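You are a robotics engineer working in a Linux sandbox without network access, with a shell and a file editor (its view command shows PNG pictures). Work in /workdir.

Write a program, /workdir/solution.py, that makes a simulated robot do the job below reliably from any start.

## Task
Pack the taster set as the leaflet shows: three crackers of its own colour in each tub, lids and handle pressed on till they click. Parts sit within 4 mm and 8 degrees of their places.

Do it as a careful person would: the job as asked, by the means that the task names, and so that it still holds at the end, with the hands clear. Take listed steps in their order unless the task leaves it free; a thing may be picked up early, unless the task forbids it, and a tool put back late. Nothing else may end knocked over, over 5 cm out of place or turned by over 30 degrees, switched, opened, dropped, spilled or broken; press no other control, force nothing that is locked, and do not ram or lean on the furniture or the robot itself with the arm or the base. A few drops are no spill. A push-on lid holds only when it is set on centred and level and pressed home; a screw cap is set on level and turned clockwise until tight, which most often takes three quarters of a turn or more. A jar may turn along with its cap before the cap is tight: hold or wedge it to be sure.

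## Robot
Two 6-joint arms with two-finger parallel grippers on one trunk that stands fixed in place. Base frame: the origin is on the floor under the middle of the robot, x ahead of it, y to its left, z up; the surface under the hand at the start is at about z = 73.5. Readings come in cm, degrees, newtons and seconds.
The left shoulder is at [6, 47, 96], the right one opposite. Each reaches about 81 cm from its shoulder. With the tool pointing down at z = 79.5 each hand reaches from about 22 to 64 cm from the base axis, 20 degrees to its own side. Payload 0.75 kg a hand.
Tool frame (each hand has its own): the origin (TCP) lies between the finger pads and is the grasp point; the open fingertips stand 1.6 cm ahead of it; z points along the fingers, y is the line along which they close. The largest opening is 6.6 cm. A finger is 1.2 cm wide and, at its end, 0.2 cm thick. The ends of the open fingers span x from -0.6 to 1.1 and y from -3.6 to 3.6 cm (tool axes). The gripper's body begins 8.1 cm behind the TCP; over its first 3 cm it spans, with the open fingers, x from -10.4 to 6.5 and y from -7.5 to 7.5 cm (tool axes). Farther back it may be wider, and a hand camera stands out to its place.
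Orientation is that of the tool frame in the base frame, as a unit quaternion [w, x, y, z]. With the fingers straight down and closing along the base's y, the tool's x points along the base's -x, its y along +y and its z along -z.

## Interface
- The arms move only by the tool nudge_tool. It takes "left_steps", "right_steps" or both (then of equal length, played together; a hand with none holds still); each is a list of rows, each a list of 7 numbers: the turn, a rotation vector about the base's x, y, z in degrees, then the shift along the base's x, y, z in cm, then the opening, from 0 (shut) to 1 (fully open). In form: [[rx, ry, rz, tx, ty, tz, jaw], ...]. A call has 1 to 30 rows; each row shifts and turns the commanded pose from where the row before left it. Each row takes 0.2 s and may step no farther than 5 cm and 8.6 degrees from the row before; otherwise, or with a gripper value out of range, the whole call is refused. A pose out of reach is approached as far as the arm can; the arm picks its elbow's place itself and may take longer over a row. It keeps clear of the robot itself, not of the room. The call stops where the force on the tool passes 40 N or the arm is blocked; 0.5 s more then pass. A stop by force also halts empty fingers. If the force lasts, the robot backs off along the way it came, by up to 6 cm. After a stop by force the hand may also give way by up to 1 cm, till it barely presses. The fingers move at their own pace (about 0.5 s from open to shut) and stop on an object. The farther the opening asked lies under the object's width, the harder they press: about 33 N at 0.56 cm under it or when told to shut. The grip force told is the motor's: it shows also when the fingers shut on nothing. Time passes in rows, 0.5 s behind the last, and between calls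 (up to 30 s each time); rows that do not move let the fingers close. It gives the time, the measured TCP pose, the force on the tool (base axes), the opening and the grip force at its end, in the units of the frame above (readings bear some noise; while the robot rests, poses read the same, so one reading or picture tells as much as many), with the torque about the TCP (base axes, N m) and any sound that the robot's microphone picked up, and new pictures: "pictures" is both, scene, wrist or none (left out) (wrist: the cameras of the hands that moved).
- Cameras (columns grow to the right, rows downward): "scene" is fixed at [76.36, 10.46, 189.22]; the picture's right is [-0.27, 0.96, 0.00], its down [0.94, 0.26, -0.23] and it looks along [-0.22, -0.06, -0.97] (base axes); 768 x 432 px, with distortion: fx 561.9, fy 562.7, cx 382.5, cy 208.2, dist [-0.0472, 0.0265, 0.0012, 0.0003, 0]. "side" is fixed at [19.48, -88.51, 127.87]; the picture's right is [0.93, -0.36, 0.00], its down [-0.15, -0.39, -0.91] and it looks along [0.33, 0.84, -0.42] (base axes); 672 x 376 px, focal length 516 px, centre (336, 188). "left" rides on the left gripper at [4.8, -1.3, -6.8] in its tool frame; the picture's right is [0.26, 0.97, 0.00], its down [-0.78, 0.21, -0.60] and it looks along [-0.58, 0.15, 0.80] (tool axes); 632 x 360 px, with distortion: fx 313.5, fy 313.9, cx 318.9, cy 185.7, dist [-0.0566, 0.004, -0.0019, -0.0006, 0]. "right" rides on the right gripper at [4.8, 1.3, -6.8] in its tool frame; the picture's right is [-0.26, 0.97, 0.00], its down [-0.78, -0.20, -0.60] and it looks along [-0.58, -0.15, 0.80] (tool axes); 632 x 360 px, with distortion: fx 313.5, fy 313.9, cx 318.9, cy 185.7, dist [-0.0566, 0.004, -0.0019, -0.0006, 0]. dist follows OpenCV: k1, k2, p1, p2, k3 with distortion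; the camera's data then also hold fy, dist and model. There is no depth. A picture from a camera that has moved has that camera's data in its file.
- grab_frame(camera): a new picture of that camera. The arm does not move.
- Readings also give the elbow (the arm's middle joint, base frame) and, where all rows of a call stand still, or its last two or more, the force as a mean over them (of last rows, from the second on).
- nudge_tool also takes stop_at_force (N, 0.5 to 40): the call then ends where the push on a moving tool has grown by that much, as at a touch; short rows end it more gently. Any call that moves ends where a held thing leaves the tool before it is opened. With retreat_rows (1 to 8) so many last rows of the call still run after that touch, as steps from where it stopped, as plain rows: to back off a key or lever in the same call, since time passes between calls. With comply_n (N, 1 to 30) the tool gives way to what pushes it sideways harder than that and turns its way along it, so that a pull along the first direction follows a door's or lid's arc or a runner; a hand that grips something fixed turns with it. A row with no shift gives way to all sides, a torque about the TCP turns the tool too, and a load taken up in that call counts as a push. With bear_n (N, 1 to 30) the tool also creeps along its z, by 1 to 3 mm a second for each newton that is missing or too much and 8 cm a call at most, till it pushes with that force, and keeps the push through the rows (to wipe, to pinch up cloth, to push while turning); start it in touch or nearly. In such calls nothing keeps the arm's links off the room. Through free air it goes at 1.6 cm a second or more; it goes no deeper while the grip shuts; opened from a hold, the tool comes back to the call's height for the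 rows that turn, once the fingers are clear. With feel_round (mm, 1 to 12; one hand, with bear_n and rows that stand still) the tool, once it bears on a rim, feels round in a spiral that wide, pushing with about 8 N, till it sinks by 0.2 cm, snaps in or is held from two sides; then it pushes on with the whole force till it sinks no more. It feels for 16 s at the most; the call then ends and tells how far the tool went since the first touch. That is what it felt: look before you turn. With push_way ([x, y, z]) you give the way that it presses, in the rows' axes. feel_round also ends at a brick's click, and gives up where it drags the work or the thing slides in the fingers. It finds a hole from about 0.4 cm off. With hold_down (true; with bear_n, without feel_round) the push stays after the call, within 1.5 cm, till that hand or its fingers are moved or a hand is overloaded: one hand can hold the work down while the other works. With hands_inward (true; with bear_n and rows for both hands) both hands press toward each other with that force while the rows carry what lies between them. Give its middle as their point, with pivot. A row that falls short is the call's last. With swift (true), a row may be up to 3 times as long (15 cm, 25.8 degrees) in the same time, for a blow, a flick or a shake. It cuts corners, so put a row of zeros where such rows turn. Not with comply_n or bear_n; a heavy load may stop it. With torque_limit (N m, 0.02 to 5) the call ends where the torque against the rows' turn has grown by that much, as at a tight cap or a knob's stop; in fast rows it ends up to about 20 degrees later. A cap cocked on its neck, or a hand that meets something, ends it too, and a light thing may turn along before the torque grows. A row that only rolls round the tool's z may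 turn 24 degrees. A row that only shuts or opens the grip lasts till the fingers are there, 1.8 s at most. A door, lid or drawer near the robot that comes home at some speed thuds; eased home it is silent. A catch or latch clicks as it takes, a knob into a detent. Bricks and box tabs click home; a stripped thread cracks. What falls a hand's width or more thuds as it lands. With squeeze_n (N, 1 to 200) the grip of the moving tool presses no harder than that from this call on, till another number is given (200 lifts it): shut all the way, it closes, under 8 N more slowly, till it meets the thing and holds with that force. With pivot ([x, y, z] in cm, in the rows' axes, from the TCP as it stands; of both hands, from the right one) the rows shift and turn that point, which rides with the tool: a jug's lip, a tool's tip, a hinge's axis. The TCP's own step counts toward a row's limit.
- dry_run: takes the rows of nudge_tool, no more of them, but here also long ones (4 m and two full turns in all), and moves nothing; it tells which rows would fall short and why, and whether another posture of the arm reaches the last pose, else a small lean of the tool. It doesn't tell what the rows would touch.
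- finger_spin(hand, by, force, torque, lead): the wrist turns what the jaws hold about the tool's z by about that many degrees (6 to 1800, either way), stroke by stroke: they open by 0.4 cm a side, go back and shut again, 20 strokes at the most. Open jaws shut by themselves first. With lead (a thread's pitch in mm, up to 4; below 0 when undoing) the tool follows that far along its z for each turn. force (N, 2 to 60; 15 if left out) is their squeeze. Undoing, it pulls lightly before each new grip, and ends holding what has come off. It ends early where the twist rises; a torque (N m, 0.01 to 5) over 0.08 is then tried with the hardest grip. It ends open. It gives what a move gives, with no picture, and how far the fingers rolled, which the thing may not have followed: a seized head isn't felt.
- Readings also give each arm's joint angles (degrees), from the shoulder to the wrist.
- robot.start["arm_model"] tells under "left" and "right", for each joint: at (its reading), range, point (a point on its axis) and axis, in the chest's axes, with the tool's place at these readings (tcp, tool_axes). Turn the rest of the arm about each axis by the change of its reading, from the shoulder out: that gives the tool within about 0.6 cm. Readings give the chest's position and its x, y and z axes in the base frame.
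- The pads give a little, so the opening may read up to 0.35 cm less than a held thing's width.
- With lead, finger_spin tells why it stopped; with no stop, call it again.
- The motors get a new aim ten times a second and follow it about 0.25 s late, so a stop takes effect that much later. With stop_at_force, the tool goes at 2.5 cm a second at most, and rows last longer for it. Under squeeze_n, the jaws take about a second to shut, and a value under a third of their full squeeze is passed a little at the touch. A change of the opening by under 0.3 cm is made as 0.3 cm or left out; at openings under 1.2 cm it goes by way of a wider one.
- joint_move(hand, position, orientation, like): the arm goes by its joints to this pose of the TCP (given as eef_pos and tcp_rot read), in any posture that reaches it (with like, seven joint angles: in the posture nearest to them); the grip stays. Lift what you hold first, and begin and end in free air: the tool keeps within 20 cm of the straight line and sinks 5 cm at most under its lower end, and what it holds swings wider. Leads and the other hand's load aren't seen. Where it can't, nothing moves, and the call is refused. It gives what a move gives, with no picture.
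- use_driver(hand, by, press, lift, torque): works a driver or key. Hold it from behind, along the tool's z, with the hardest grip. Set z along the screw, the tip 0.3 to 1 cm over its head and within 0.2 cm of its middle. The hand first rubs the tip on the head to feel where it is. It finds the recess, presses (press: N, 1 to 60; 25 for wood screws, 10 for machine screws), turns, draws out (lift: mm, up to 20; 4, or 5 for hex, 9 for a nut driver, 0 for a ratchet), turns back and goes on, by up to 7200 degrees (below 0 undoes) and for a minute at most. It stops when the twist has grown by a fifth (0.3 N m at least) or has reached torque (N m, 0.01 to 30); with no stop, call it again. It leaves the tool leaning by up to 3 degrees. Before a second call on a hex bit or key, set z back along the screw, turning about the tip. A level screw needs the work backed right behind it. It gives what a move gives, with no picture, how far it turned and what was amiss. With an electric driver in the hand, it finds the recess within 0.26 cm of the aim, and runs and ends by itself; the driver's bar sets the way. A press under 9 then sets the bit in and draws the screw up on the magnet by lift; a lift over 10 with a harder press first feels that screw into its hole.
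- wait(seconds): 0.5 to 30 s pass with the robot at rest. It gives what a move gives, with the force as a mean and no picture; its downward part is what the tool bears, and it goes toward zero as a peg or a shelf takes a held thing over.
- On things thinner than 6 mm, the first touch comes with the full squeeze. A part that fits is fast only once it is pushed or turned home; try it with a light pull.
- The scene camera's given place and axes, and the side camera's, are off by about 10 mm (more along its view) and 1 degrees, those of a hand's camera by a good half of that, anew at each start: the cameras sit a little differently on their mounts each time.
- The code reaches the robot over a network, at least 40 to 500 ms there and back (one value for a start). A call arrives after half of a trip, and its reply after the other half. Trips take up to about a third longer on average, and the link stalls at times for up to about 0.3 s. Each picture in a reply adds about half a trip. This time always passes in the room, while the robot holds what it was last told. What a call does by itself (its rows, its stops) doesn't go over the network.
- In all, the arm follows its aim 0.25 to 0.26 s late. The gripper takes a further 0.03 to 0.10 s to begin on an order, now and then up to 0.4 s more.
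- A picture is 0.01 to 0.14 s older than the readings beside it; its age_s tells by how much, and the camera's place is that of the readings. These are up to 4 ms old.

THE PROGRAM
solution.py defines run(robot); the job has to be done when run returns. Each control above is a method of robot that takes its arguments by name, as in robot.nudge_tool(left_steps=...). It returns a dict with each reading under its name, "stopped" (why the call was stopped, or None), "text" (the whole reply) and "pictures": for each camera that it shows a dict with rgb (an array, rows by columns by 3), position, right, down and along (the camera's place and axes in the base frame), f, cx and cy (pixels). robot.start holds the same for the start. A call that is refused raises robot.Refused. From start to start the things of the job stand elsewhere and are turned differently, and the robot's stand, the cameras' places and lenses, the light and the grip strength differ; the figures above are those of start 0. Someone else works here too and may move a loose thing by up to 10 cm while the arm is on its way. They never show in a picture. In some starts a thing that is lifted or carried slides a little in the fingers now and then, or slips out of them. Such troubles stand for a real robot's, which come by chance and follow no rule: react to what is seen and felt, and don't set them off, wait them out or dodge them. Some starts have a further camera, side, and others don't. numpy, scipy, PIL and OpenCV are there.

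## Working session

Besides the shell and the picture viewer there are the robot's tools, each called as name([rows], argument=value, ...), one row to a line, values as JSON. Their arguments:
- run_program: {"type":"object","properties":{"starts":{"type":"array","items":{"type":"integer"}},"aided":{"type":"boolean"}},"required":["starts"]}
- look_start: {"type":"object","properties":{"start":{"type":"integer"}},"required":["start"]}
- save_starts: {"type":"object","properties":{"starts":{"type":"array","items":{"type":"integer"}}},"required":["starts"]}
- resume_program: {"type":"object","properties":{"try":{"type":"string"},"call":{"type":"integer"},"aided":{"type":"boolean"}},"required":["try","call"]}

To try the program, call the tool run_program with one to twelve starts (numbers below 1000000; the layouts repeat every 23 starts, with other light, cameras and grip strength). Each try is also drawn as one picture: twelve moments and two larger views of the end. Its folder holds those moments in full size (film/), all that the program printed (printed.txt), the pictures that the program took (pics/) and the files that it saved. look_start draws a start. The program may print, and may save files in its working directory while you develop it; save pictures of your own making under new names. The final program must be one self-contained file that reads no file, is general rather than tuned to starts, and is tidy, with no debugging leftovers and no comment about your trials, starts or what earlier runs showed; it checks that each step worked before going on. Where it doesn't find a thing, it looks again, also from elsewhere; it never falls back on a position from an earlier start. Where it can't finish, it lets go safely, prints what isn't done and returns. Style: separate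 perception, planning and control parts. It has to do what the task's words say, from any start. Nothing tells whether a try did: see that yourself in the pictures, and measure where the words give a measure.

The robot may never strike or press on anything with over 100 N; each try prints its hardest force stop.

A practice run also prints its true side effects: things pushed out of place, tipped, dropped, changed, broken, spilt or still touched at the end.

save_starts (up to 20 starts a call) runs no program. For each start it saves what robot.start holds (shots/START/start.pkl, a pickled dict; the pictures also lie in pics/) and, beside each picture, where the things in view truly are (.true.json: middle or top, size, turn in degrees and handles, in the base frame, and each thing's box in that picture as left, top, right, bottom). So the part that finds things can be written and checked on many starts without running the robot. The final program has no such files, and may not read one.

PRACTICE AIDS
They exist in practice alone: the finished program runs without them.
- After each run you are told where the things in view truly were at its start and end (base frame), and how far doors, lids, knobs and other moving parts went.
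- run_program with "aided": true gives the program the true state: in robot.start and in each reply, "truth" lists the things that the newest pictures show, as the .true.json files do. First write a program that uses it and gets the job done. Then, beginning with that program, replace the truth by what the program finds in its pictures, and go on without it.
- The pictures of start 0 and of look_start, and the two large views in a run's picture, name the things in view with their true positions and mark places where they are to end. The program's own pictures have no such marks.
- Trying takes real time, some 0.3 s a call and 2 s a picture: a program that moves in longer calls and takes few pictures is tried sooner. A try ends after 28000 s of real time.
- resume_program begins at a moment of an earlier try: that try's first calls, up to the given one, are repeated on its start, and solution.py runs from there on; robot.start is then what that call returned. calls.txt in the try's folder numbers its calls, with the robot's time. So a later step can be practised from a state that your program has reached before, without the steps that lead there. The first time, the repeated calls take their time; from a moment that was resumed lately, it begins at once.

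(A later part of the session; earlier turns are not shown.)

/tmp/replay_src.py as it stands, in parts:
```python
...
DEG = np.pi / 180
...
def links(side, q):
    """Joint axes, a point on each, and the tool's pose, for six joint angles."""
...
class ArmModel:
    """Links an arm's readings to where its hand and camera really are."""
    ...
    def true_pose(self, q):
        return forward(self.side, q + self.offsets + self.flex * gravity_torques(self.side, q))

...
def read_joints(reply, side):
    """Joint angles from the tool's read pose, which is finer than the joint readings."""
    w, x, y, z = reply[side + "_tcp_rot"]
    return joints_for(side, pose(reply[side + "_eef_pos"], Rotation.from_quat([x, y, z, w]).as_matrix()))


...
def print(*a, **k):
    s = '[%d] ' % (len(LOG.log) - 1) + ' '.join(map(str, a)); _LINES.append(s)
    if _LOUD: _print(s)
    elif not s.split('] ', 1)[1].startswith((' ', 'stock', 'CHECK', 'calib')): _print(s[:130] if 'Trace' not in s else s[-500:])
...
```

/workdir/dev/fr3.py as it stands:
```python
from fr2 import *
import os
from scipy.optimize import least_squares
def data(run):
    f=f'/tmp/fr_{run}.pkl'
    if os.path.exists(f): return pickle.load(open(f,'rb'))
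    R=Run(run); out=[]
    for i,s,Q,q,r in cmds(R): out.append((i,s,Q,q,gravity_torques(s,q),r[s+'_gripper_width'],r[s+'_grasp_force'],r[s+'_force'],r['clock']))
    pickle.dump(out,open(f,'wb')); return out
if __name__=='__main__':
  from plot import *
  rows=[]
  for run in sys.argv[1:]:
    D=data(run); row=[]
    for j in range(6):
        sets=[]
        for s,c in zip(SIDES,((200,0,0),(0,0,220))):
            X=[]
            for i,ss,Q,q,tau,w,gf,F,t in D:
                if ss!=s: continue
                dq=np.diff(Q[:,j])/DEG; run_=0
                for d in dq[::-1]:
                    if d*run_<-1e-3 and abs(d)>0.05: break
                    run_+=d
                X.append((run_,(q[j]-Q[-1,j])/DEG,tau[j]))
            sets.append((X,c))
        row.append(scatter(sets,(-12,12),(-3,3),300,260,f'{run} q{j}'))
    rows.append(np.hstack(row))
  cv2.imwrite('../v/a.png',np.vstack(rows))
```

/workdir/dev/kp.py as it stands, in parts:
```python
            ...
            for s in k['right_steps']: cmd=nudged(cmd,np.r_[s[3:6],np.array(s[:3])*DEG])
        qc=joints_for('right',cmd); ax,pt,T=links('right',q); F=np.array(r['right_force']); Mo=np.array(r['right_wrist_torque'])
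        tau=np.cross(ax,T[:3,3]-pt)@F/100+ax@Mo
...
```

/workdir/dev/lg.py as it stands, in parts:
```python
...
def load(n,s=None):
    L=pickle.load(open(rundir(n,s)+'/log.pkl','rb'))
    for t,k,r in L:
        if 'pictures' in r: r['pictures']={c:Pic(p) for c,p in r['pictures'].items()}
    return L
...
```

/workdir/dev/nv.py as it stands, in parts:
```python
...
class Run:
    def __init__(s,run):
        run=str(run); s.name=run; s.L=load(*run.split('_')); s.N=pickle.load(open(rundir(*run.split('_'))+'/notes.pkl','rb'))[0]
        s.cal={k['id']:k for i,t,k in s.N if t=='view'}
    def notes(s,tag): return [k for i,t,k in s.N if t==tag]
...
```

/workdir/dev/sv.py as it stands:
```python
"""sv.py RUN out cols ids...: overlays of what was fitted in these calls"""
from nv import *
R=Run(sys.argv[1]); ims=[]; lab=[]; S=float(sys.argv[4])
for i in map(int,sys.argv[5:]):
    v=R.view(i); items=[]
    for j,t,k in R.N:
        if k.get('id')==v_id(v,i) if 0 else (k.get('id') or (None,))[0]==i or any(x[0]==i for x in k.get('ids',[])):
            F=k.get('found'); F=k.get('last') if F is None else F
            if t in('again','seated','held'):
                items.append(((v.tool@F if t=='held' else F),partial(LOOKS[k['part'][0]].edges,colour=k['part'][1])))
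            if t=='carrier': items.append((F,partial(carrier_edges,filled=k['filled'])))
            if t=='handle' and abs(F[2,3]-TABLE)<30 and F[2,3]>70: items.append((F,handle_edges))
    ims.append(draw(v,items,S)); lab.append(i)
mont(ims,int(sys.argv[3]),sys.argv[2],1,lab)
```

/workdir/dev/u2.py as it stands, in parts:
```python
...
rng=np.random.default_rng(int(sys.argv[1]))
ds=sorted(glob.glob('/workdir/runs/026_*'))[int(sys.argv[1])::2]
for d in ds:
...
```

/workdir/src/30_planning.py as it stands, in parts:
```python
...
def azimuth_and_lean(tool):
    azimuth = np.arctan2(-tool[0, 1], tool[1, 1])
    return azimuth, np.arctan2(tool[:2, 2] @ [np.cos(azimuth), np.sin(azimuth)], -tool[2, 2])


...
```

View /workdir/runs/031_start20011/film.png

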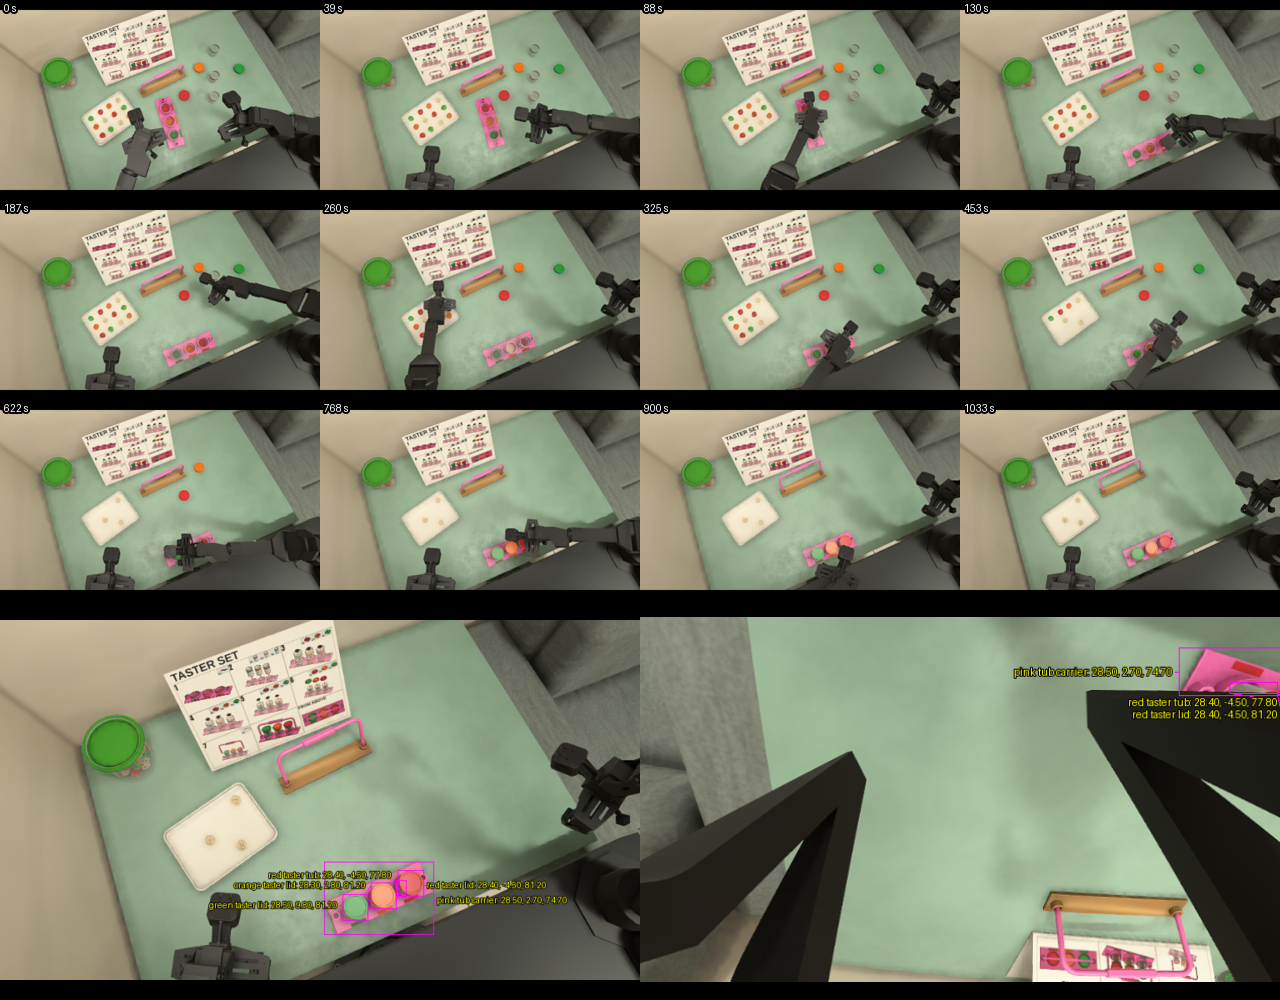

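```bash
cd /workdir/dev && cat > u6.py <<'EOF'
from nv import *
import sys
R=Run(sys.argv[1]); side=sys.argv[2]; a,b=int(sys.argv[3]),int(sys.argv[4])
k=[k for i,t,k in R.N if t=='view' and k['id'][1]==side and i<=b][-1]; m=ArmModel(side); m.offsets,m.flex,m.mount=k['offsets'],k['flex'],k['mount']
print(m.offsets/DEG,m.flex/DEG)
for i in range(a,b):
    n,kk,r=R.L[i]; T=m.true_pose(read_joints(r,side))
    print(i,n,len(kk.get(side+'_steps',[])),'tcp',T[:3,3],'az/lean',np.array(azimuth_and_lean(T))/DEG,'q',r[side+'_joint angles'],'F',r[side+'_force'],'w',r[side+'_gripper_width'],r['stopped'],r.get('heard') or '')
EOF
python u6.py 31_20011 left 349 363; python sv.py 31_20011 ../v/a.png 2 1.2 350 351 380 381; python u6.py 31_11661 left 26 45
```

```text
[-0.02 -0.02  0.12  0.12 -0.66  2.16] [ 0.    0.01 -0.06 -0.32  0.12 -0.  ]
349 nudge_tool 0 tcp [ 27.38  36.13 102.66] az/lean [-26.43  -0.43] q [27.1, -21.9, 0.0, 118.6, -0.1, 84.6, 2.8] F [0.8, -0.4, -0.7] w 6.6 None 
350 nudge_tool 15 tcp [48.83  7.1  95.86] az/lean [-27.22  24.78] q [45.5, 31.7, 0.0, 66.8, -8.6, 58.9, 23.5] F [-10.5, 11.6, -2.7] w 6.6 None 
351 nudge_tool 6 tcp [53.06 15.89 89.33] az/lean [-31.55  29.21] q [33.8, 28.4, 0.0, 86.8, -1.8, 36.3, 5.7] F [13.1, -8.9, -2.8] w 6.6 None 
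352 nudge_tool 5 tcp [60.37 15.44 81.42] az/lean [-24.58  39.75] q [31.5, 44.1, 0.0, 79.5, -14.3, 18.0, 21.3] F [-10.2, 6.6, 3.8] w 4.55 None 
353 nudge_tool 6 tcp [64.99 12.98 79.39] az/lean [-24.82  39.86] q [31.2, 56.3, 0.0, 59.3, -9.6, 25.7, 15.8] F [-13.5, 7.9, 5.3] w 4.5 None 
354 nudge_tool 5 tcp [65.37 13.01 80.01] az/lean [-25.03  40.78] q [30.9, 56.0, 0.0, 59.0, -9.4, 25.4, 15.3] F [1.6, -1.5, 5.2] w 4.5 None 
355 nudge_tool 5 tcp [64.91 13.36 79.05] az/lean [-24.79  39.38] q [30.9, 56.3, 0.0, 59.7, -9.2, 25.8, 15.3] F [-9.7, 6.1, 4.8] w 4.5 None 
356 nudge_tool 5 tcp [65.34 13.22 79.73] az/lean [-24.63  40.01] q [30.7, 56.2, 0.0, 58.8, -8.8, 26.1, 14.9] F [-3.4, 2.6, 4.4] w 4.5 None 
357 nudge_tool 5 tcp [64.98 13.56 79.28] az/lean [-24.47  39.86] q [30.8, 55.8, 0.0, 60.5, -9.9, 25.0, 16.1] F [-1.6, 0.6, 4.7] w 4.5 None 
358 nudge_tool 5 tcp [65.29 12.93 79.74] az/lean [-24.42  40.38] q [31.1, 56.3, 0.0, 58.7, -10.0, 25.7, 16.4] F [-0.7, 0.9, 3.4] w 4.5 None 
359 nudge_tool 5 tcp [64.54 13.16 78.56] az/lean [-24.21  39.02] q [31.4, 56.5, 0.0, 60.2, -11.2, 25.6, 17.8] F [-11.0, 6.7, 3.8] w 4.5 None 
360 nudge_tool 6 tcp [65.38 12.89 79.99] az/lean [-25.2   40.57] q [30.9, 56.2, 0.0, 58.5, -7.8, 25.7, 14.0] F [-13.5, 7.2, 3.4] w 4.5 None 
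361 nudge_tool 3 tcp [65.49 13.01 83.02] az/lean [-25.13  40.76] q [30.7, 53.2, 0.0, 58.4, -7.1, 28.6, 13.0] F [12.3, -7.7, -7.8] w 4.5 None 
362 nudge_tool 21 tcp [ 27.9   35.99 102.52] az/lean [-26.68   0.07] q [26.8, -21.2, 0.0, 118.3, 0.0, 83.7, 2.2] F [6.1, -3.5, 1.1] w 6.6 None 
[ 0.65 -0.28  0.6   0.39 -0.06 -0.73] [ 0.   -0.02  0.01 -0.24  0.03  0.  ]
26 nudge_tool 18 tcp [56.38  8.83 80.91] az/lean [-33.12  25.03] q [38.5, 51.3, 0.0, 60.7, -2.8, 43.0, 5.8] F [-13.8, 12.4, 2.2] w 6.59 None 
27 nudge_tool 5 tcp [59.5   6.53 79.11] az/lean [-33.31  25.54] q [38.3, 63.3, 0.0, 40.7, -1.9, 50.6, 4.6] F [2.0, -2.7, 4.3] w 6.59 None 
28 nudge_tool 5 tcp [59.36  6.9  78.54] az/lean [-33.49  24.79] q [38.0, 63.3, 0.0, 41.6, -1.7, 50.3, 4.1] F [3.5, -3.3, 2.6] w 6.59 None 
29 nudge_tool 1 tcp [59.31  6.97 78.4 ] az/lean [-33.49  24.79] q [38.0, 63.3, 0.0, 41.8, -1.7, 50.2, 4.1] F [3.9, -3.3, 2.5] w 6.59 None 
30 nudge_tool 5 tcp [59.44  6.93 78.44] az/lean [-33.49  24.89] q [38.0, 63.4, 0.0, 41.5, -1.6, 50.2, 4.0] F [-5.7, 4.4, 4.1] w 6.59 None 
31 nudge_tool 5 tcp [59.87  6.75 79.14] az/lean [-33.29  25.19] q [37.9, 64.3, 0.0, 38.6, -1.5, 52.1, 4.0] F [-2.4, 2.7, 3.8] w 6.59 None 
32 nudge_tool 5 tcp [59.52  7.03 78.79] az/lean [-33.39  25.04] q [37.9, 63.1, 0.0, 41.6, -1.6, 50.4, 4.0] F [-2.0, 1.3, 3.2] w 6.59 None 
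33 nudge_tool 5 tcp [59.74  6.87 78.93] az/lean [-33.17  25.16] q [37.9, 63.8, 0.0, 39.9, -1.7, 51.2, 4.2] F [-9.0, 8.2, 2.6] w 6.59 None 
34 nudge_tool 4 tcp [59.57  6.82 76.41] az/lean [-33.49  24.9 ] q [38.0, 66.3, 0.0, 39.7, -1.8, 49.2, 4.3] F [-15.8, 12.3, 6.3] w 6.59 None 
35 nudge_tool 1 tcp [59.66  6.76 76.3 ] az/lean [-33.    24.98] q [38.1, 66.7, 0.0, 39.2, -2.2, 49.2, 4.9] F [-3.7, 3.1, 4.0] w 5.71 None 
36 nudge_tool 2 tcp [59.67  6.76 76.3 ] az/lean [-33.    24.98] q [38.1, 66.7, 0.0, 39.2, -2.1, 49.2, 4.9] F [-4.0, 3.5, 3.7] w 5.71 None 
37 nudge_tool 20 tcp [59.06  7.19 80.34] az/lean [-33.04  21.39] q [38.1, 64.0, 0.0, 35.6, -1.7, 59.0, 4.3] F [5.5, -4.0, 0.9] w 5.71 stopped in row 5 (left hand): the force on the tool passed its limit at 40 N (the readings are from after the stop); the commanded pose is now the measured one 
38 nudge_tool 6 tcp [59.46  7.11 86.04] az/lean [-32.45  22.55] q [38.0, 61.4, 0.0, 30.3, -2.0, 65.9, 4.7] F [2.8, -3.4, -9.4] w 5.71 None 
39 nudge_tool 4 tcp [51.16  5.86 82.83] az/lean [-30.12  25.97] q [45.0, 45.0, 0.0, 69.4, -9.0, 40.6, 19.2] F [14.4, -15.0, -7.4] w 5.71 None 
40 nudge_tool 4 tcp [51.18  6.02 80.3 ] az/lean [-30.23  26.5 ] q [45.0, 47.0, 0.0, 71.0, -10.4, 36.7, 20.6] F [-0.2, 0.0, 2.6] w 5.71 None 
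41 nudge_tool 5 tcp [51.06  6.09 78.1 ] az/lean [-30.07  26.21] q [45.0, 49.2, 0.0, 71.3, -10.9, 34.5, 21.4] F [-6.8, 6.2, 2.5] w 5.71 None 
42 nudge_tool 5 tcp [51.13  5.64 77.65] az/lean [-30.31  25.57] q [45.0, 50.5, 0.0, 69.4, -9.2, 35.5, 19.9] F [-5.9, 4.2, 3.5] w 5.71 None 
43 nudge_tool 5 tcp [50.63  6.28 76.93] az/lean [-30.57  24.53] q [45.0, 50.4, 0.0, 70.9, -9.9, 35.3, 20.2] F [-4.6, 4.0, 2.7] w 5.71 None 
44 nudge_tool 4 tcp [50.69  6.22 76.28] az/lean [-30.57  24.42] q [45.0, 51.3, 0.0, 70.6, -9.9, 34.6, 20.1] F [-11.0, 11.4, 8.8] w 5.71 None 
```

View /workdir/v/a.png

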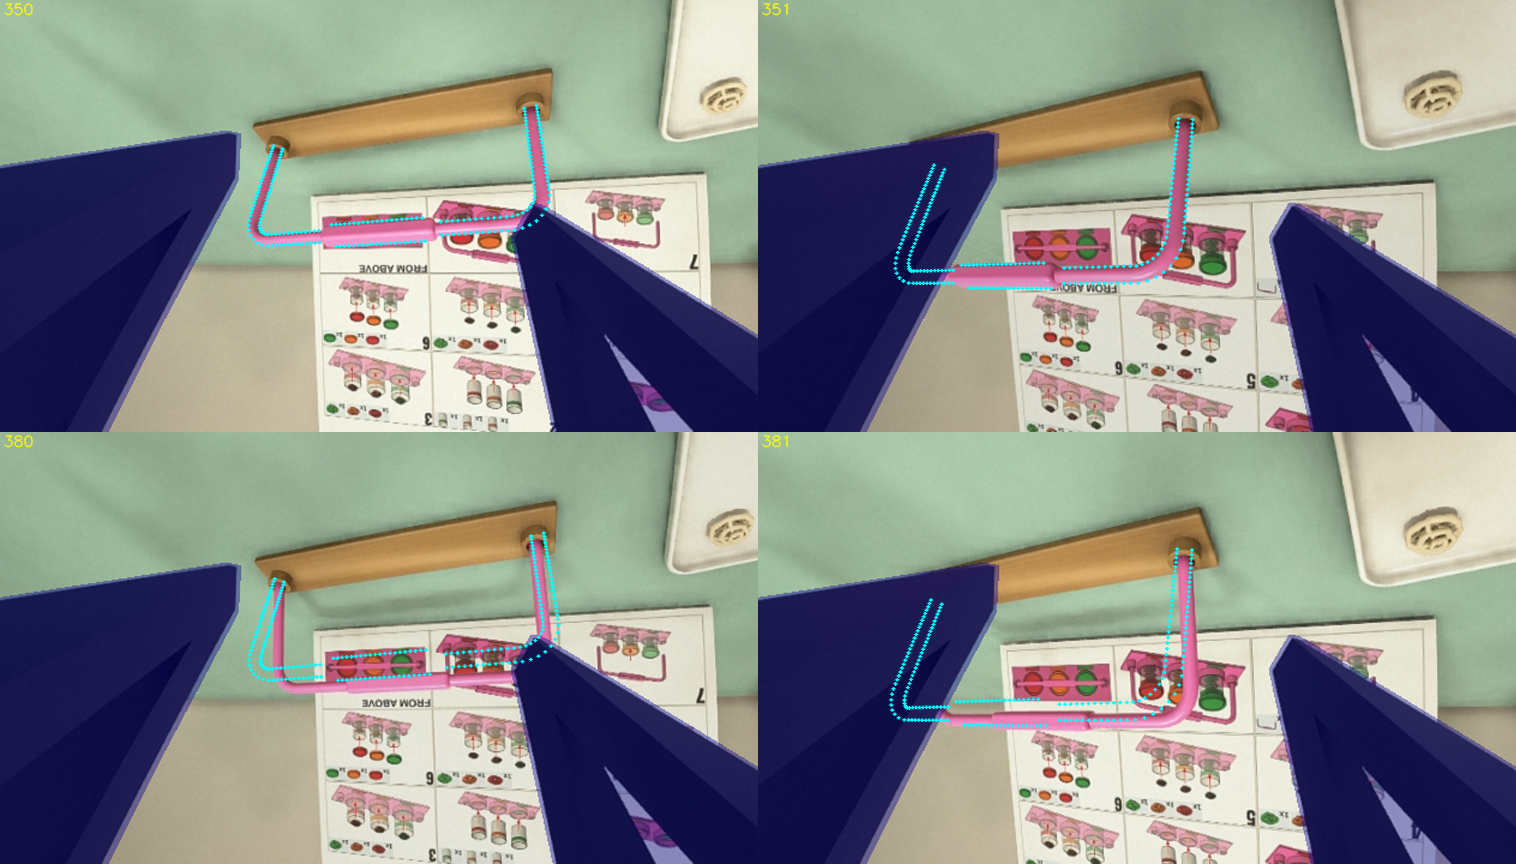

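```bash
cd /workdir/dev && cat > u7.py <<'EOF'
from nv import *
import glob,collections
for d in sorted(glob.glob('/workdir/runs/026_*')+glob.glob('/workdir/runs/031_*')):
    run=d.split('/')[-1][1:].replace('start',''); N=pickle.load(open(d+'/notes.pkl','rb'))[0]; L=load(*run.split('_'))
    c={'left':collections.Counter(),'right':collections.Counter()}
    for i,t,k in N:
        if t=='arrive': c['left' if 'left_steps' in L[i][1] else 'right'][k['n']]+=1
    o=[]
    for s in c:
        # elbow and shoulder friction torque from force readings
        tq=[]
        for n,kk,r in L:
            if s+'_steps' in kk and 'refused' not in r:
                q=read_joints(r,s); ax,pt,T=links(s,q); F=np.array(r[s+'_force']); M=np.array(r[s+'_wrist_torque'])
                tq.append(np.cross(ax,T[:3,3]-pt)@F/100+ax@M)
        tq=np.abs(tq); o.append('%s %s fr %s'%(s[0],[c[s][n] for n in range(1,9)],np.percentile(tq,80,axis=0)))
    print(run,int(run.split('_')[1])%23,' | '.join(o))
EOF
python u7.py; cat fr4.py | head -60
```

```text
26_10832 22 l [15, 3, 6, 0, 2, 0, 0, 0] fr [0.37 2.74 3.2  0.17 1.93 0.07] | r [8, 1, 5, 1, 1, 0, 0, 0] fr [0.39 2.6  3.21 0.13 1.99 0.06]
26_11661 0 l [6, 2, 2, 2, 0, 0, 0, 0] fr [0.37 2.13 3.6  0.17 2.7  0.06] | r [0, 0, 0, 0, 0, 0, 0, 0] fr [0.37 1.14 3.74 0.19 2.27 0.05]
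26_2303 3 l [9, 8, 8, 2, 1, 1, 0, 0] fr [0.37 2.32 2.76 0.15 1.58 0.05] | r [9, 3, 0, 0, 1, 1, 0, 0] fr [0.4  2.84 3.37 0.17 2.05 0.06]
26_3156 5 l [15, 6, 5, 1, 0, 0, 0, 0] fr [0.37 2.76 3.7  0.15 2.05 0.06] | r [10, 2, 3, 3, 0, 0, 0, 1] fr [0.46 2.61 3.39 0.16 1.95 0.06]
26_4014 12 l [13, 4, 1, 3, 3, 0, 0, 0] fr [0.43 2.18 2.59 0.16 1.71 0.07] | r [10, 4, 4, 1, 0, 0, 0, 0] fr [0.41 2.38 3.02 0.19 1.85 0.08]
26_4867 14 l [15, 7, 1, 0, 0, 0, 1, 0] fr [0.39 2.1  2.97 0.15 1.96 0.07] | r [11, 4, 8, 2, 0, 0, 0, 0] fr [0.43 2.51 2.91 0.16 1.81 0.07]
26_5706 2 l [13, 9, 5, 0, 0, 0, 0, 0] fr [0.44 2.71 3.1  0.16 1.97 0.06] | r [6, 5, 4, 0, 0, 0, 0, 0] fr [0.42 2.42 3.08 0.14 1.85 0.06]
26_6568 13 l [6, 6, 4, 9, 0, 0, 0, 0] fr [0.32 2.24 3.15 0.15 2.06 0.05] | r [6, 3, 2, 1, 0, 0, 0, 0] fr [0.36 2.   3.56 0.16 2.15 0.07]
26_7422 16 l [12, 2, 7, 1, 1, 0, 0, 0] fr [0.37 2.3  2.9  0.16 1.85 0.06] | r [10, 2, 4, 4, 1, 0, 0, 0] fr [0.47 2.42 2.67 0.17 1.77 0.07]
26_8274 17 l [12, 9, 3, 1, 1, 0, 0, 0] fr [0.4  2.29 2.81 0.14 1.68 0.05] | r [9, 3, 2, 0, 0, 0, 0, 0] fr [0.47 2.56 3.26 0.15 1.95 0.07]
26_9126 18 l [15, 4, 4, 1, 0, 0, 0, 0] fr [0.35 2.37 3.23 0.14 1.55 0.05] | r [5, 6, 2, 3, 0, 1, 0, 0] fr [0.43 2.49 3.21 0.17 2.   0.09]
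26_9980 21 l [14, 6, 4, 1, 1, 0, 0, 0] fr [0.37 2.39 3.21 0.15 1.88 0.06] | r [9, 4, 2, 1, 0, 0, 0, 0] fr [0.38 2.52 3.07 0.2  1.69 0.07]
31_11661 0 l [13, 9, 4, 3, 0, 0, 0, 0] fr [0.43 2.3  3.25 0.15 2.05 0.07] | r [3, 7, 5, 2, 0, 0, 0, 0] fr [0.45 2.53 3.4  0.18 2.2  0.06]
31_123456 15 l [10, 9, 5, 1, 0, 0, 0, 1] fr [0.37 2.19 2.79 0.14 1.96 0.06] | r [12, 0, 4, 0, 0, 0, 0, 0] fr [0.38 2.21 3.34 0.17 2.05 0.07]
31_20011 1 l [5, 7, 6, 5, 0, 0, 0, 0] fr [0.34 2.15 3.19 0.14 2.11 0.06] | r [2, 6, 4, 2, 0, 0, 0, 0] fr [0.38 2.4  3.87 0.16 2.29 0.08]
31_234567 13 l [12, 8, 5, 2, 0, 0, 0, 0] fr [0.37 2.36 2.91 0.15 1.82 0.05] | r [9, 1, 4, 2, 0, 0, 1, 0] fr [0.44 2.46 3.52 0.18 2.17 0.08]
31_31337 11 l [9, 3, 8, 1, 0, 1, 0, 0] fr [0.38 2.18 3.29 0.16 1.87 0.07] | r [7, 3, 5, 3, 2, 0, 0, 0] fr [0.34 2.33 3.24 0.14 1.95 0.06]
31_345678 11 l [12, 6, 6, 2, 0, 0, 0, 0] fr [0.35 2.21 3.05 0.16 1.83 0.06] | r [12, 2, 2, 2, 1, 0, 0, 0] fr [0.37 2.24 3.29 0.17 2.05 0.07]
31_42424 12 l [12, 4, 4, 3, 0, 0, 0, 0] fr [0.35 2.09 3.24 0.14 1.99 0.07] | r [7, 3, 4, 6, 0, 0, 0, 0] fr [0.48 2.3  3.25 0.19 1.97 0.08]
31_53535 14 l [14, 5, 5, 0, 0, 0, 0, 0] fr [0.43 2.02 3.1  0.14 1.99 0.06] | r [7, 7, 4, 0, 1, 0, 0, 0] fr [0.38 2.3  3.46 0.15 2.2  0.06]
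31_64646 16 l [10, 7, 5, 3, 0, 0, 0, 0] fr [0.43 2.21 2.96 0.18 1.79 0.07] | r [14, 2, 3, 2, 0, 0, 0, 0] fr [0.49 2.46 3.56 0.19 2.3  0.06]
31_75757 18 l [16, 9, 0, 2, 0, 0, 0, 0] fr [0.35 2.2  3.38 0.15 1.92 0.05] | r [11, 4, 1, 0, 0, 0, 0, 0] fr [0.51 2.49 3.71 0.2  2.26 0.08]
31_86868 20 l [13, 4, 7, 1, 2, 0, 0, 0] fr [0.41 2.41 3.43 0.14 2.01 0.05] | r [9, 3, 2, 2, 1, 0, 0, 0] fr [0.44 2.27 3.   0.19 2.01 0.07]
31_97979 22 l [14, 9, 2, 1, 0, 0, 0, 0] fr [0.35 2.43 3.45 0.16 1.97 0.06] | r [8, 4, 3, 2, 0, 0, 0, 0] fr [0.41 2.55 3.59 0.14 2.04 0.06]
from fr3 import *
runs=['22_2','22_3','22_4','22_5','22_6','22_7']+['24_%d'%k for k in (2,3,5,8,9,10,11,12,13,14,16,17)]
ALL={}
for run in runs:
    D=data(run)
    for s in SIDES:
        o=[]
        for j in range(6):
            X=[]
            for i,ss,Q,q,tau,w,gf,F,t in D:
                if ss!=s or abs(F[2])>14: continue
                dq=np.diff(Q[:,j])/DEG; r=0
                for d in dq[::-1]:
                    if d*r<-1e-3 and abs(d)>0.05: break
                    r+=d
                if abs(r)>2.5: X.append((r,(q[j]-Q[-1,j])/DEG,tau[j]))
            X=np.array(X); ALL.setdefault(j,[]).append(X)
            o.append('%5.2f/%5.2f'%(X[X[:,0]<0,1].mean(),X[X[:,0]>0,1].mean()))
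        print(run,s[0],' '.join(o))
for j in range(6):
    X=np.vstack(ALL[j])
    for sg in(-1,1):
        Y=X[X[:,0]*sg>0]; A=np.c_[np.ones(len(Y)),Y[:,2]]; c=np.linalg.lstsq(A,Y[:,1],rcond=None)[0]
        print(j,sg,len(Y),c.round(3),'tau',Y[:,2].mean().round(2),Y[:,2].std().round(2),'mean',Y[:,1].mean().round(2),'res',(Y[:,1]-A@c).std().round(2),'raw',Y[:,1].std().round(2))
```

```bash
cd /workdir && wc -l src/*.py && cat src/10_geometry.py
```

```text
   255 src/10_geometry.py
   777 src/20_perception.py
   406 src/30_planning.py
   208 src/40_control.py
   485 src/50_job.py
  2131 total
"""Packs the taster set: tubs into the carrier, crackers into the tubs, then lids and handle.

Lengths are in cm and angles in radians unless a name says otherwise.  Poses are 4 x 4 matrices.
The file has five parts: geometry, perception, planning, control and the job itself.
"""
import itertools
from collections import namedtuple
from functools import partial

import cv2
import numpy as np
from scipy.spatial.transform import Rotation

# ======================================================================================
# Geometry: poses, the arms' kinematics and the sizes of the parts
# ======================================================================================

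DEG = np.pi / 180
TABLE = 73.5
UP = np.array([0.0, 0.0, 1.0])
SIDES = ("left", "right")
OTHER = {"left": "right", "right": "left"}
OUTWARD = {"left": 1, "right": -1}


def unit(v):
    v = np.asarray(v, float)
    return v / (np.linalg.norm(v, axis=-1, keepdims=True) + 1e-12)


def wrap(angle):
    return (angle + np.pi) % (2 * np.pi) - np.pi


def turn(vector):
    """Rotation matrix of a rotation vector."""
    return cv2.Rodrigues(np.asarray(vector, float))[0]


def turn_vector(matrix):
    return Rotation.from_matrix(matrix[:3, :3]).as_rotvec()


def about_y(angle):
    c, s = np.cos(angle), np.sin(angle)
    return np.array([[c, 0, s], [0, 1, 0], [-s, 0, c]])


def about_z(angle):
    c, s = np.cos(angle), np.sin(angle)
    return np.array([[c, -s, 0], [s, c, 0], [0, 0, 1]])


def pose(place=(0, 0, 0), axes=None):
    out = np.eye(4)
    out[:3, 3] = place
    if axes is not None:
        out[:3, :3] = axes
    return out


def inverse(frame):
    return pose(-frame[:3, :3].T @ frame[:3, 3], frame[:3, :3].T)


def apply(frame, points):
    return np.asarray(points, float) @ frame[:3, :3].T + frame[:3, 3]


def shifted(frame, shift):
    return pose(frame[:3, 3] + shift, frame[:3, :3])


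def raised(frame, height):
    return shifted(frame, UP * height)


def nudged(frame, step):
    """The frame shifted by step[:3] and turned about its origin by step[3:], in outer axes."""
    return pose(frame[:3, 3] + step[:3], turn(step[3:]) @ frame[:3, :3])


def difference(frame, other):
    """The step that takes `other` to `frame`."""
    return np.r_[frame[:3, 3] - other[:3, 3], turn_vector(frame[:3, :3] @ other[:3, :3].T)]


def strides(start, goal, length, angle):
    """Evenly spaced poses on the straight way to the goal, no farther apart than a length and an angle."""
    step = difference(goal, start)
    count = int(max(1, np.ceil(np.linalg.norm(step[:3]) / length), np.ceil(np.linalg.norm(step[3:]) / angle)))
    return [nudged(start, step * (k + 1) / count) for k in range(count)]


def heading(frame):
    return np.arctan2(frame[1, 0], frame[0, 0])


def tilt(frame):
    return np.arccos(np.clip(frame[2, 2], -1, 1))


def standing(x, y, yaw=0.0, z=TABLE):
    return pose((x, y, z), about_z(yaw))


def righted(frame):
    """The frame turned about its origin, the shortest way, till it stands upright."""
    return nudged(frame, np.r_[0, 0, 0, unit(np.cross(frame[:3, 2], UP)) * tilt(frame)])


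def gap(a, b):
    """Distance between two frames as seen from above."""
    return np.linalg.norm(a[:2, 3] - b[:2, 3])


SHOULDER = {"left": np.array([6.0, 47.0, 96.0]), "right": np.array([6.0, -47.0, 96.0])}
UPPER_ARM = np.array([5.955, 0.0, 30.0])
FOREARM = 30.0
WRIST_TO_TCP = 19.96
TOOL_DOWN = np.diag([-1.0, 1.0, -1.0])


def links(side, q):
    """Joint axes, a point on each, and the tool's pose, for six joint angles."""
    upper = about_z(q[0]) @ about_y(q[1])
    fore = upper @ about_y(q[2])
    rolled = fore @ about_z(q[3])
    hand = rolled @ about_y(q[4]) @ about_z(q[5])
    elbow = SHOULDER[side] + upper @ UPPER_ARM
    wrist = elbow + fore[:, 2] * FOREARM
    axes = np.array([UP, upper[:, 1], upper[:, 1], fore[:, 2], rolled[:, 1], hand[:, 2]])
    points = np.array([SHOULDER[side], SHOULDER[side], elbow, wrist, wrist, wrist])
    return axes, points, pose(wrist + hand[:, 2] * WRIST_TO_TCP, hand)


def forward(side, q):
    return links(side, q)[2]


def wrist_reach(side, tool):
    return np.linalg.norm(tool[:3, 3] - tool[:3, 2] * WRIST_TO_TCP - SHOULDER[side])


def joints_for(side, tool):
    """Joint angles (elbow up) for a tool pose; a pose too far away gives the stretched arm."""
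    wrist = tool[:3, 3] - tool[:3, 2] * WRIST_TO_TCP - SHOULDER[side]
    upper, crook = np.linalg.norm(UPPER_ARM), np.arctan2(UPPER_ARM[0], UPPER_ARM[2])
    bend = np.arccos(np.clip((wrist @ wrist - upper ** 2 - FOREARM ** 2) / (2 * upper * FOREARM), -1, 1))
    waist = np.arctan2(wrist[1], wrist[0])
    shoulder = (np.arctan2(np.hypot(*wrist[:2]), wrist[2]) - crook
                - np.arctan2(FOREARM * np.sin(bend), upper + FOREARM * np.cos(bend)))
    m = (about_z(waist) @ about_y(shoulder + bend + crook)).T @ tool[:3, :3]
    return np.array([waist, shoulder, bend + crook, np.arctan2(m[1, 2], m[0, 2]),
                     np.arccos(np.clip(m[2, 2], -1, 1)), np.arctan2(m[2, 1], -m[2, 0])])


def gravity_torques(side, q):
    """What the arm's own weight asks of each joint, in N m."""
    axes, points, tool = links(side, q)
    shoulder, elbow, wrist = points[1:4]
    masses = ((0.79, 0.3 * shoulder + 0.7 * elbow, 2), (0.32, 0.65 * elbow + 0.35 * wrist, 3),
              (0.41, 0.15 * elbow + 0.85 * wrist, 4), (0.11, wrist + tool[:3, 2] * 4.7, 5),
              (0.75, wrist + tool[:3, :3] @ [-1.5, 0, 10], 6))
    torques = np.zeros(6)
    for mass, centre, count in masses:
        lever = centre - points[:count]
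        torques[:count] += 0.0981 * mass * (lever[:, 0] * axes[:count, 1] - lever[:, 1] * axes[:count, 0])
    return torques


JOINT_STIFFNESS = np.array([300.0, 300.0, 280.0, 45.0, 55.0, 45.0])
JOINT_SAG = np.array([0, 0.125, 0.125, 0.45, 0.3, 0]) * DEG
JOINT_FRICTION = np.array([0.05, 0.19, 0.16, 0.16, 0.21, 0.13]) * DEG
FRICTION_GROWTH = 0.064 * DEG


def command_for(side, q, ways):
    """The pose to command so that joints going these ways (-1 to 1) get to `q` despite weight and friction."""
    torques = gravity_torques(side, q)
    return forward(side, q - JOINT_SAG * torques + ways * (JOINT_FRICTION + FRICTION_GROWTH * np.abs(torques)))


def give(side, tool, point, force):
    """The step by which the soft joints let the tool yield to a force at a point."""
    axes, points, _ = links(side, joints_for(side, tool))
    angles = np.cross(axes, point - points) @ force / 100 / JOINT_STIFFNESS
    return angles @ np.c_[np.cross(axes, tool[:3, 3] - points), axes]


class ArmModel:
    """Links an arm's readings to where its hand and camera really are."""

    def __init__(self, side):
        self.side = side
        self.offsets = np.zeros(6)
        self.flex = np.zeros(6)
        self.mount = np.eye(4)

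    def true_pose(self, q):
        return forward(self.side, q + self.offsets + self.flex * gravity_torques(self.side, q))

    def readings_for(self, tool):
        q = joints_for(self.side, tool) - self.offsets
        return q - self.flex * gravity_torques(self.side, q)


def read_joints(reply, side):
    """Joint angles from the tool's read pose, which is finer than the joint readings."""
    w, x, y, z = reply[side + "_tcp_rot"]
    return joints_for(side, pose(reply[side + "_eef_pos"], Rotation.from_quat([x, y, z, w]).as_matrix()))


COLOURS = ("green", "orange", "red")

# The carrier's frame lies on the table under its middle; x runs from the green socket to the red.
PLATE = (13.2, 4.16, 0.7)
SOCKET_X = {"green": -7.23, "orange": 0.0, "red": 7.23}
RING_OUTER, RING_INNER, RING_TOP = 2.896, 2.414, 2.4
DISC_RADIUS = 2.0
BOSS_X, BOSS_OUTER, BOSS_INNER, BOSS_TOP = 11.85, 1.034, 0.52, 2.44

# Tubs, lids and crackers have their frames in the middle of their undersides.
TUB_HEIGHT, TUB_RADIUS, TUB_FOOT, TUB_FLOOR = 7.17, 2.57, 2.15, 0.4
TUB_RIM = (2.513, 7.19)
TUB_BAND = ((2.478, 4.97), (2.53, 6.12))
LID_HEIGHT, LID_RADIUS, LID_OVERLAP = 1.15, 2.85, 0.75
CRACKER_HEIGHT, CRACKER_RADIUS = 1.65, 1.5
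CRACKER_PROFILE = ((0.62, 0.05), (1.06, 0.25), (1.47, 0.75), (1.47, 0.85), (1.06, 1.35), (0.62, 1.55))
TRAY_FLOOR = TABLE + 0.4
LID_ON_TUB = pose(UP * (TUB_HEIGHT - LID_OVERLAP))
CRACKER_IN_MOUTH = pose(UP * (TUB_HEIGHT - 0.45))

# The handle's frame lies midway between the ends of its legs, with x along the bar.
HANDLE_HEIGHT, HANDLE_RADIUS, HANDLE_BEND = 11.3, 0.47, 2.25
HANDLE_GRIP, GRIP_CORNER = (4.2, 0.75, 0.64), 0.2
PEGS = np.array([[-BOSS_X, 0, 0], [BOSS_X, 0, 0]])
STAND = (13.47, 2.42, 0.8)
HANDLE_IN_STAND = 0.84

# Each thing's rough shape, as upright posts along its x axis: x, radius and height.
SHAPES = {"tub": [(0, TUB_RADIUS, TUB_HEIGHT)],
          "lid": [(0, LID_RADIUS, LID_HEIGHT)],
          "cracker": [(0, CRACKER_RADIUS, CRACKER_HEIGHT)],
          "carrier": [(x, 4.5, PLATE[2]) for x in np.linspace(-10, 10, 9)]
          + [(x, RING_OUTER, RING_TOP) for x in SOCKET_X.values()] + [(x, BOSS_OUTER, BOSS_TOP) for x in PEGS[:, 0]],
          "handle": [(x, 0.8, HANDLE_HEIGHT + HANDLE_GRIP[2]) for x in np.linspace(-BOSS_X, BOSS_X, 21)],
          "stand": [(x, 2.6, STAND[2]) for x in np.linspace(-12, 12, 11)] + [(x, 1.1, 1.9) for x in PEGS[:, 0]]}

# A finger in tool axes: its end, and how its edges run per cm toward the wrist.
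TIP_Z, TIP_FRONT, TIP_BACK, TIP_THICKNESS = 1.7, 0.87, -0.11, 0.228
PAD_X = (TIP_FRONT + TIP_BACK) / 2
OUTER_EDGE = np.array([0.204, 0.427, -1.0])
INNER_EDGE = np.array([-0.362, 0.1, -1.0])
FULL_OPENING = 6.6
```

```bash
cd /workdir && cat src/40_control.py
```

```text
# ======================================================================================
# Control: moving a hand, gripping and pressing
# ======================================================================================

class Trouble(Exception):
    """A step of the job could not be done."""


def need(value, complaint):
    """The value, unless it is None or False."""
    if value is None or value is False or value is np.False_:
        raise Trouble(complaint)
    return value


class Link:
    """The robot, its newest readings and the number of clicks that it has heard."""

    def __init__(self, robot):
        self.robot, self.reply, self.clicks = robot, robot.start, 0

    def call(self, control, **arguments):
        try:
            self.reply = getattr(self.robot, control)(**arguments)
        except self.robot.Refused as refusal:
            raise Trouble(str(refusal)) from None
        self.clicks += str(self.reply.get("heard")).count("snap")

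    def overhead_view(self):
        picture = self.robot.grab_frame(camera="scene")["pictures"]["scene"]
        view = View(picture, told_camera(picture))
        view.hide_robot(5)
        return view


class Hand:
    """One arm.  Poses given to it and read from it are true poses, not the robot's readings.

    `load` is the thing that it holds and `held` that thing's pose in the tool's frame.
    """

    def __init__(self, link, side):
        self.link, self.side, self.model = link, side, ArmModel(side)
        self.aim = self.command = self.reading
        self.ways = np.zeros(6)
        self.trim = np.zeros(6)
        self.jaw = 1.0
        self.load = self.held = self.width = None
        self.parked = False

    @property
    def reading(self):
        return forward(self.side, read_joints(self.link.reply, self.side))

    @property
    def pose(self):
        return self.model.true_pose(read_joints(self.link.reply, self.side))

    @property
    def opening(self):
        return self.link.reply[self.side + "_gripper_width"]

    @property
    def push(self):
        return np.linalg.norm(self.link.reply[self.side + "_force"])

    def _aim_for(self, tool):
        return nudged(forward(self.side, self.model.readings_for(tool)), self.trim)

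    def _rows_to(self, aim):
        """Rows that make the readings go to a pose close by."""
        q = joints_for(self.side, aim)
        self.ways = np.clip(self.ways + wrap(q - joints_for(self.side, self.aim)) / (0.3 * DEG), -1, 1)
        self.aim, rows = aim, []
        for command in strides(self.command, command_for(self.side, q, self.ways), 4.9, 8.4 * DEG):
            step, self.command = difference(command, self.command), command
            rows.append([*(step[3:] / DEG), *step[:3], self.jaw])
        return rows

    def _send(self, aims, speed=4.0, still=0, **options):
        """Plays straight legs through poses of the readings, at `speed` cm a row at most."""
        rows = []
        for aim in aims:
            for stride in strides(self.aim, aim, speed, 7.8 * DEG):
                rows += self._rows_to(stride)
        rows += [[0.0] * 6 + [self.jaw]] * still
        self.parked = False
        while rows:
            batch, rows = rows[:30], rows[30:]
            self.link.call("nudge_tool", **{self.side + "_steps": batch}, **({} if rows else options))
            self._check()

    def _check(self):
        """Raises if the last call was cut short or the load is gone."""
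        stop = self.link.reply["stopped"] or ""
        if "out of reach" in self.link.reply["text"]:
            stop = stop or f"a pose is out of the {self.side} hand's reach"
        if stop:
            self.aim = self.command = self.reading
        if self.load is not None and ("left the tool" in stop or self.opening < self.width / 2):
            stop, self.load = f"the {self.load} has slipped out of the fingers", None
        if stop:
            raise Trouble(stop.split(";")[0])

    def jump(self, tool):
        """Goes to a pose in free air by the joints, which also makes the commanded pose known."""
        self.trim = np.zeros(6)
        aim = self._aim_for(tool)
        x, y, z, w = Rotation.from_matrix(aim[:3, :3]).as_quat()
        self.link.call("joint_move", hand=self.side, position=list(aim[:3, 3]), orientation=[w, x, y, z])
        self.aim = self.command = aim
        self.parked = np.allclose(tool, rest_pose(self.side))

    def move(self, *tools, **options):
        self._send([self._aim_for(tool) for tool in tools], **options)

    def travel(self, tools, **options):
        """Follows a route; what was learnt of the friction at its start fades on the way."""
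        aims = []
        for tool in tools:
            aims.append(self._aim_for(tool))
            self.trim = 0.7 * self.trim
        self._send(aims, speed=4.5 if self.load is None else 3.5, **options)

    def shift(self, step, **options):
        self._send([shifted(self.aim, step)], **options)

    def rise_to(self, z):
        """Goes straight up to a height, if it is below it, and makes sure that it has."""
        for _ in range(4):
            if self.pose[2, 3] > z - 0.7:
                return
            self.shift(UP * (z - self.pose[2, 3]), speed=1)
        raise Trouble(f"the {self.side} hand does not rise")

    def relax(self):
        """Stays where it is, without pushing or pulling."""
        self.aim, self.ways = self.reading, np.zeros(6)
        self._send([self.aim], still=1)

    def look(self, tools=()):
        """Follows a route, if any, and takes a picture with this hand's camera."""
        self.travel(tools, still=1, pictures="wrist")
        return WristView(self.link.reply, self.model)

    def arrive(self, tool, tolerance, points=((0, 0, 0),)):
        """Comes down onto a pose, again and again, till the `points` of the tool are within tolerance.

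        The joints' friction leaves the hand off its command, but by much the same each time it
        arrives the same way, so each miss is taken off the next command.  What is left is scatter.
        """
        wanted = apply(tool, points)
        for attempt in range(8):
            self._send([raised(self._aim_for(tool), height) for height in (1.8, 1.8, 1.1, 0.45, 0)])
            misses, twist = apply(self.pose, points) - wanted, difference(self.pose, tool)[3:]
            worst = max(np.linalg.norm(misses[:, :2], axis=1).max(), 0.4 * np.abs(misses[:, 2]).max(),
                        tolerance * np.linalg.norm(twist) / (1.2 * DEG))
            if worst < tolerance + 0.035 * max(attempt - 1, 0):
                return
            if len(wanted) == 1 and np.linalg.norm(twist) < 0.7 * DEG:
                twist = np.zeros(3)
            gain = 1.0 if attempt == 0 or worst > 0.4 else 0.55
            self.trim = self.trim - gain * np.r_[misses.mean(0) - np.cross(twist, wanted.mean(0) - tool[:3, 3]), twist]
        raise Trouble(f"the {self.side} hand does not get to its place")

    def lower(self, tool):
        """Goes on straight down, from an arrival, to a pose."""
        self.move(tool, speed=0.8)
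        short = self.pose[2, 3] - tool[2, 3]
        if 0.12 < short < 0.7:
            self.shift(-short * UP)

    def press(self, tool, point, forces):
        """Pushes a point of the tool straight down on its place at a pose, harder and harder, till it clicks.

        The soft joints turn the command's depth into force; they also yield sideways, which is
        allowed for.  It ends early if the point sinks past its place.  The push is taken off at the end.
        """
        clicks, place = self.link.clicks, apply(tool, point)
        for force in forces:
            self._send([nudged(self._aim_for(tool), -give(self.side, tool, place, force * UP))], speed=0.4)
            above = apply(self.pose, point)[2] - place[2]
            if self.link.clicks > clicks or self.push > 37 or above < -0.5:
                break
        self.relax()
        return above

    def set_jaws(self, opening):
        self.jaw = float(np.clip(opening / FULL_OPENING, 0, 1))
        self._send([], still=1)

    def take(self, thing, grip):
        """Shuts the fingers on a thing, which they centre, and checks its width."""
        self.jaw = 0.0
        self._send([], still=1, squeeze_n=grip.squeeze)
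        self._send([], still=2)
        if not grip.widths[0] < self.opening < grip.widths[1]:
            self.set_jaws(grip.opening)
            raise Trouble(f"the fingers do not close well on the {thing}")
        self.load, self.held, self.width = thing, inverse(self.pose) @ thing.frame, self.opening
        if grip is not GRIPS["leg"]:
            self.held[1, 3] -= apply(self.held, UP * grip.height)[1]

    def let_go(self, opening):
        self.load = self.held = None
        self.set_jaws(opening)
```

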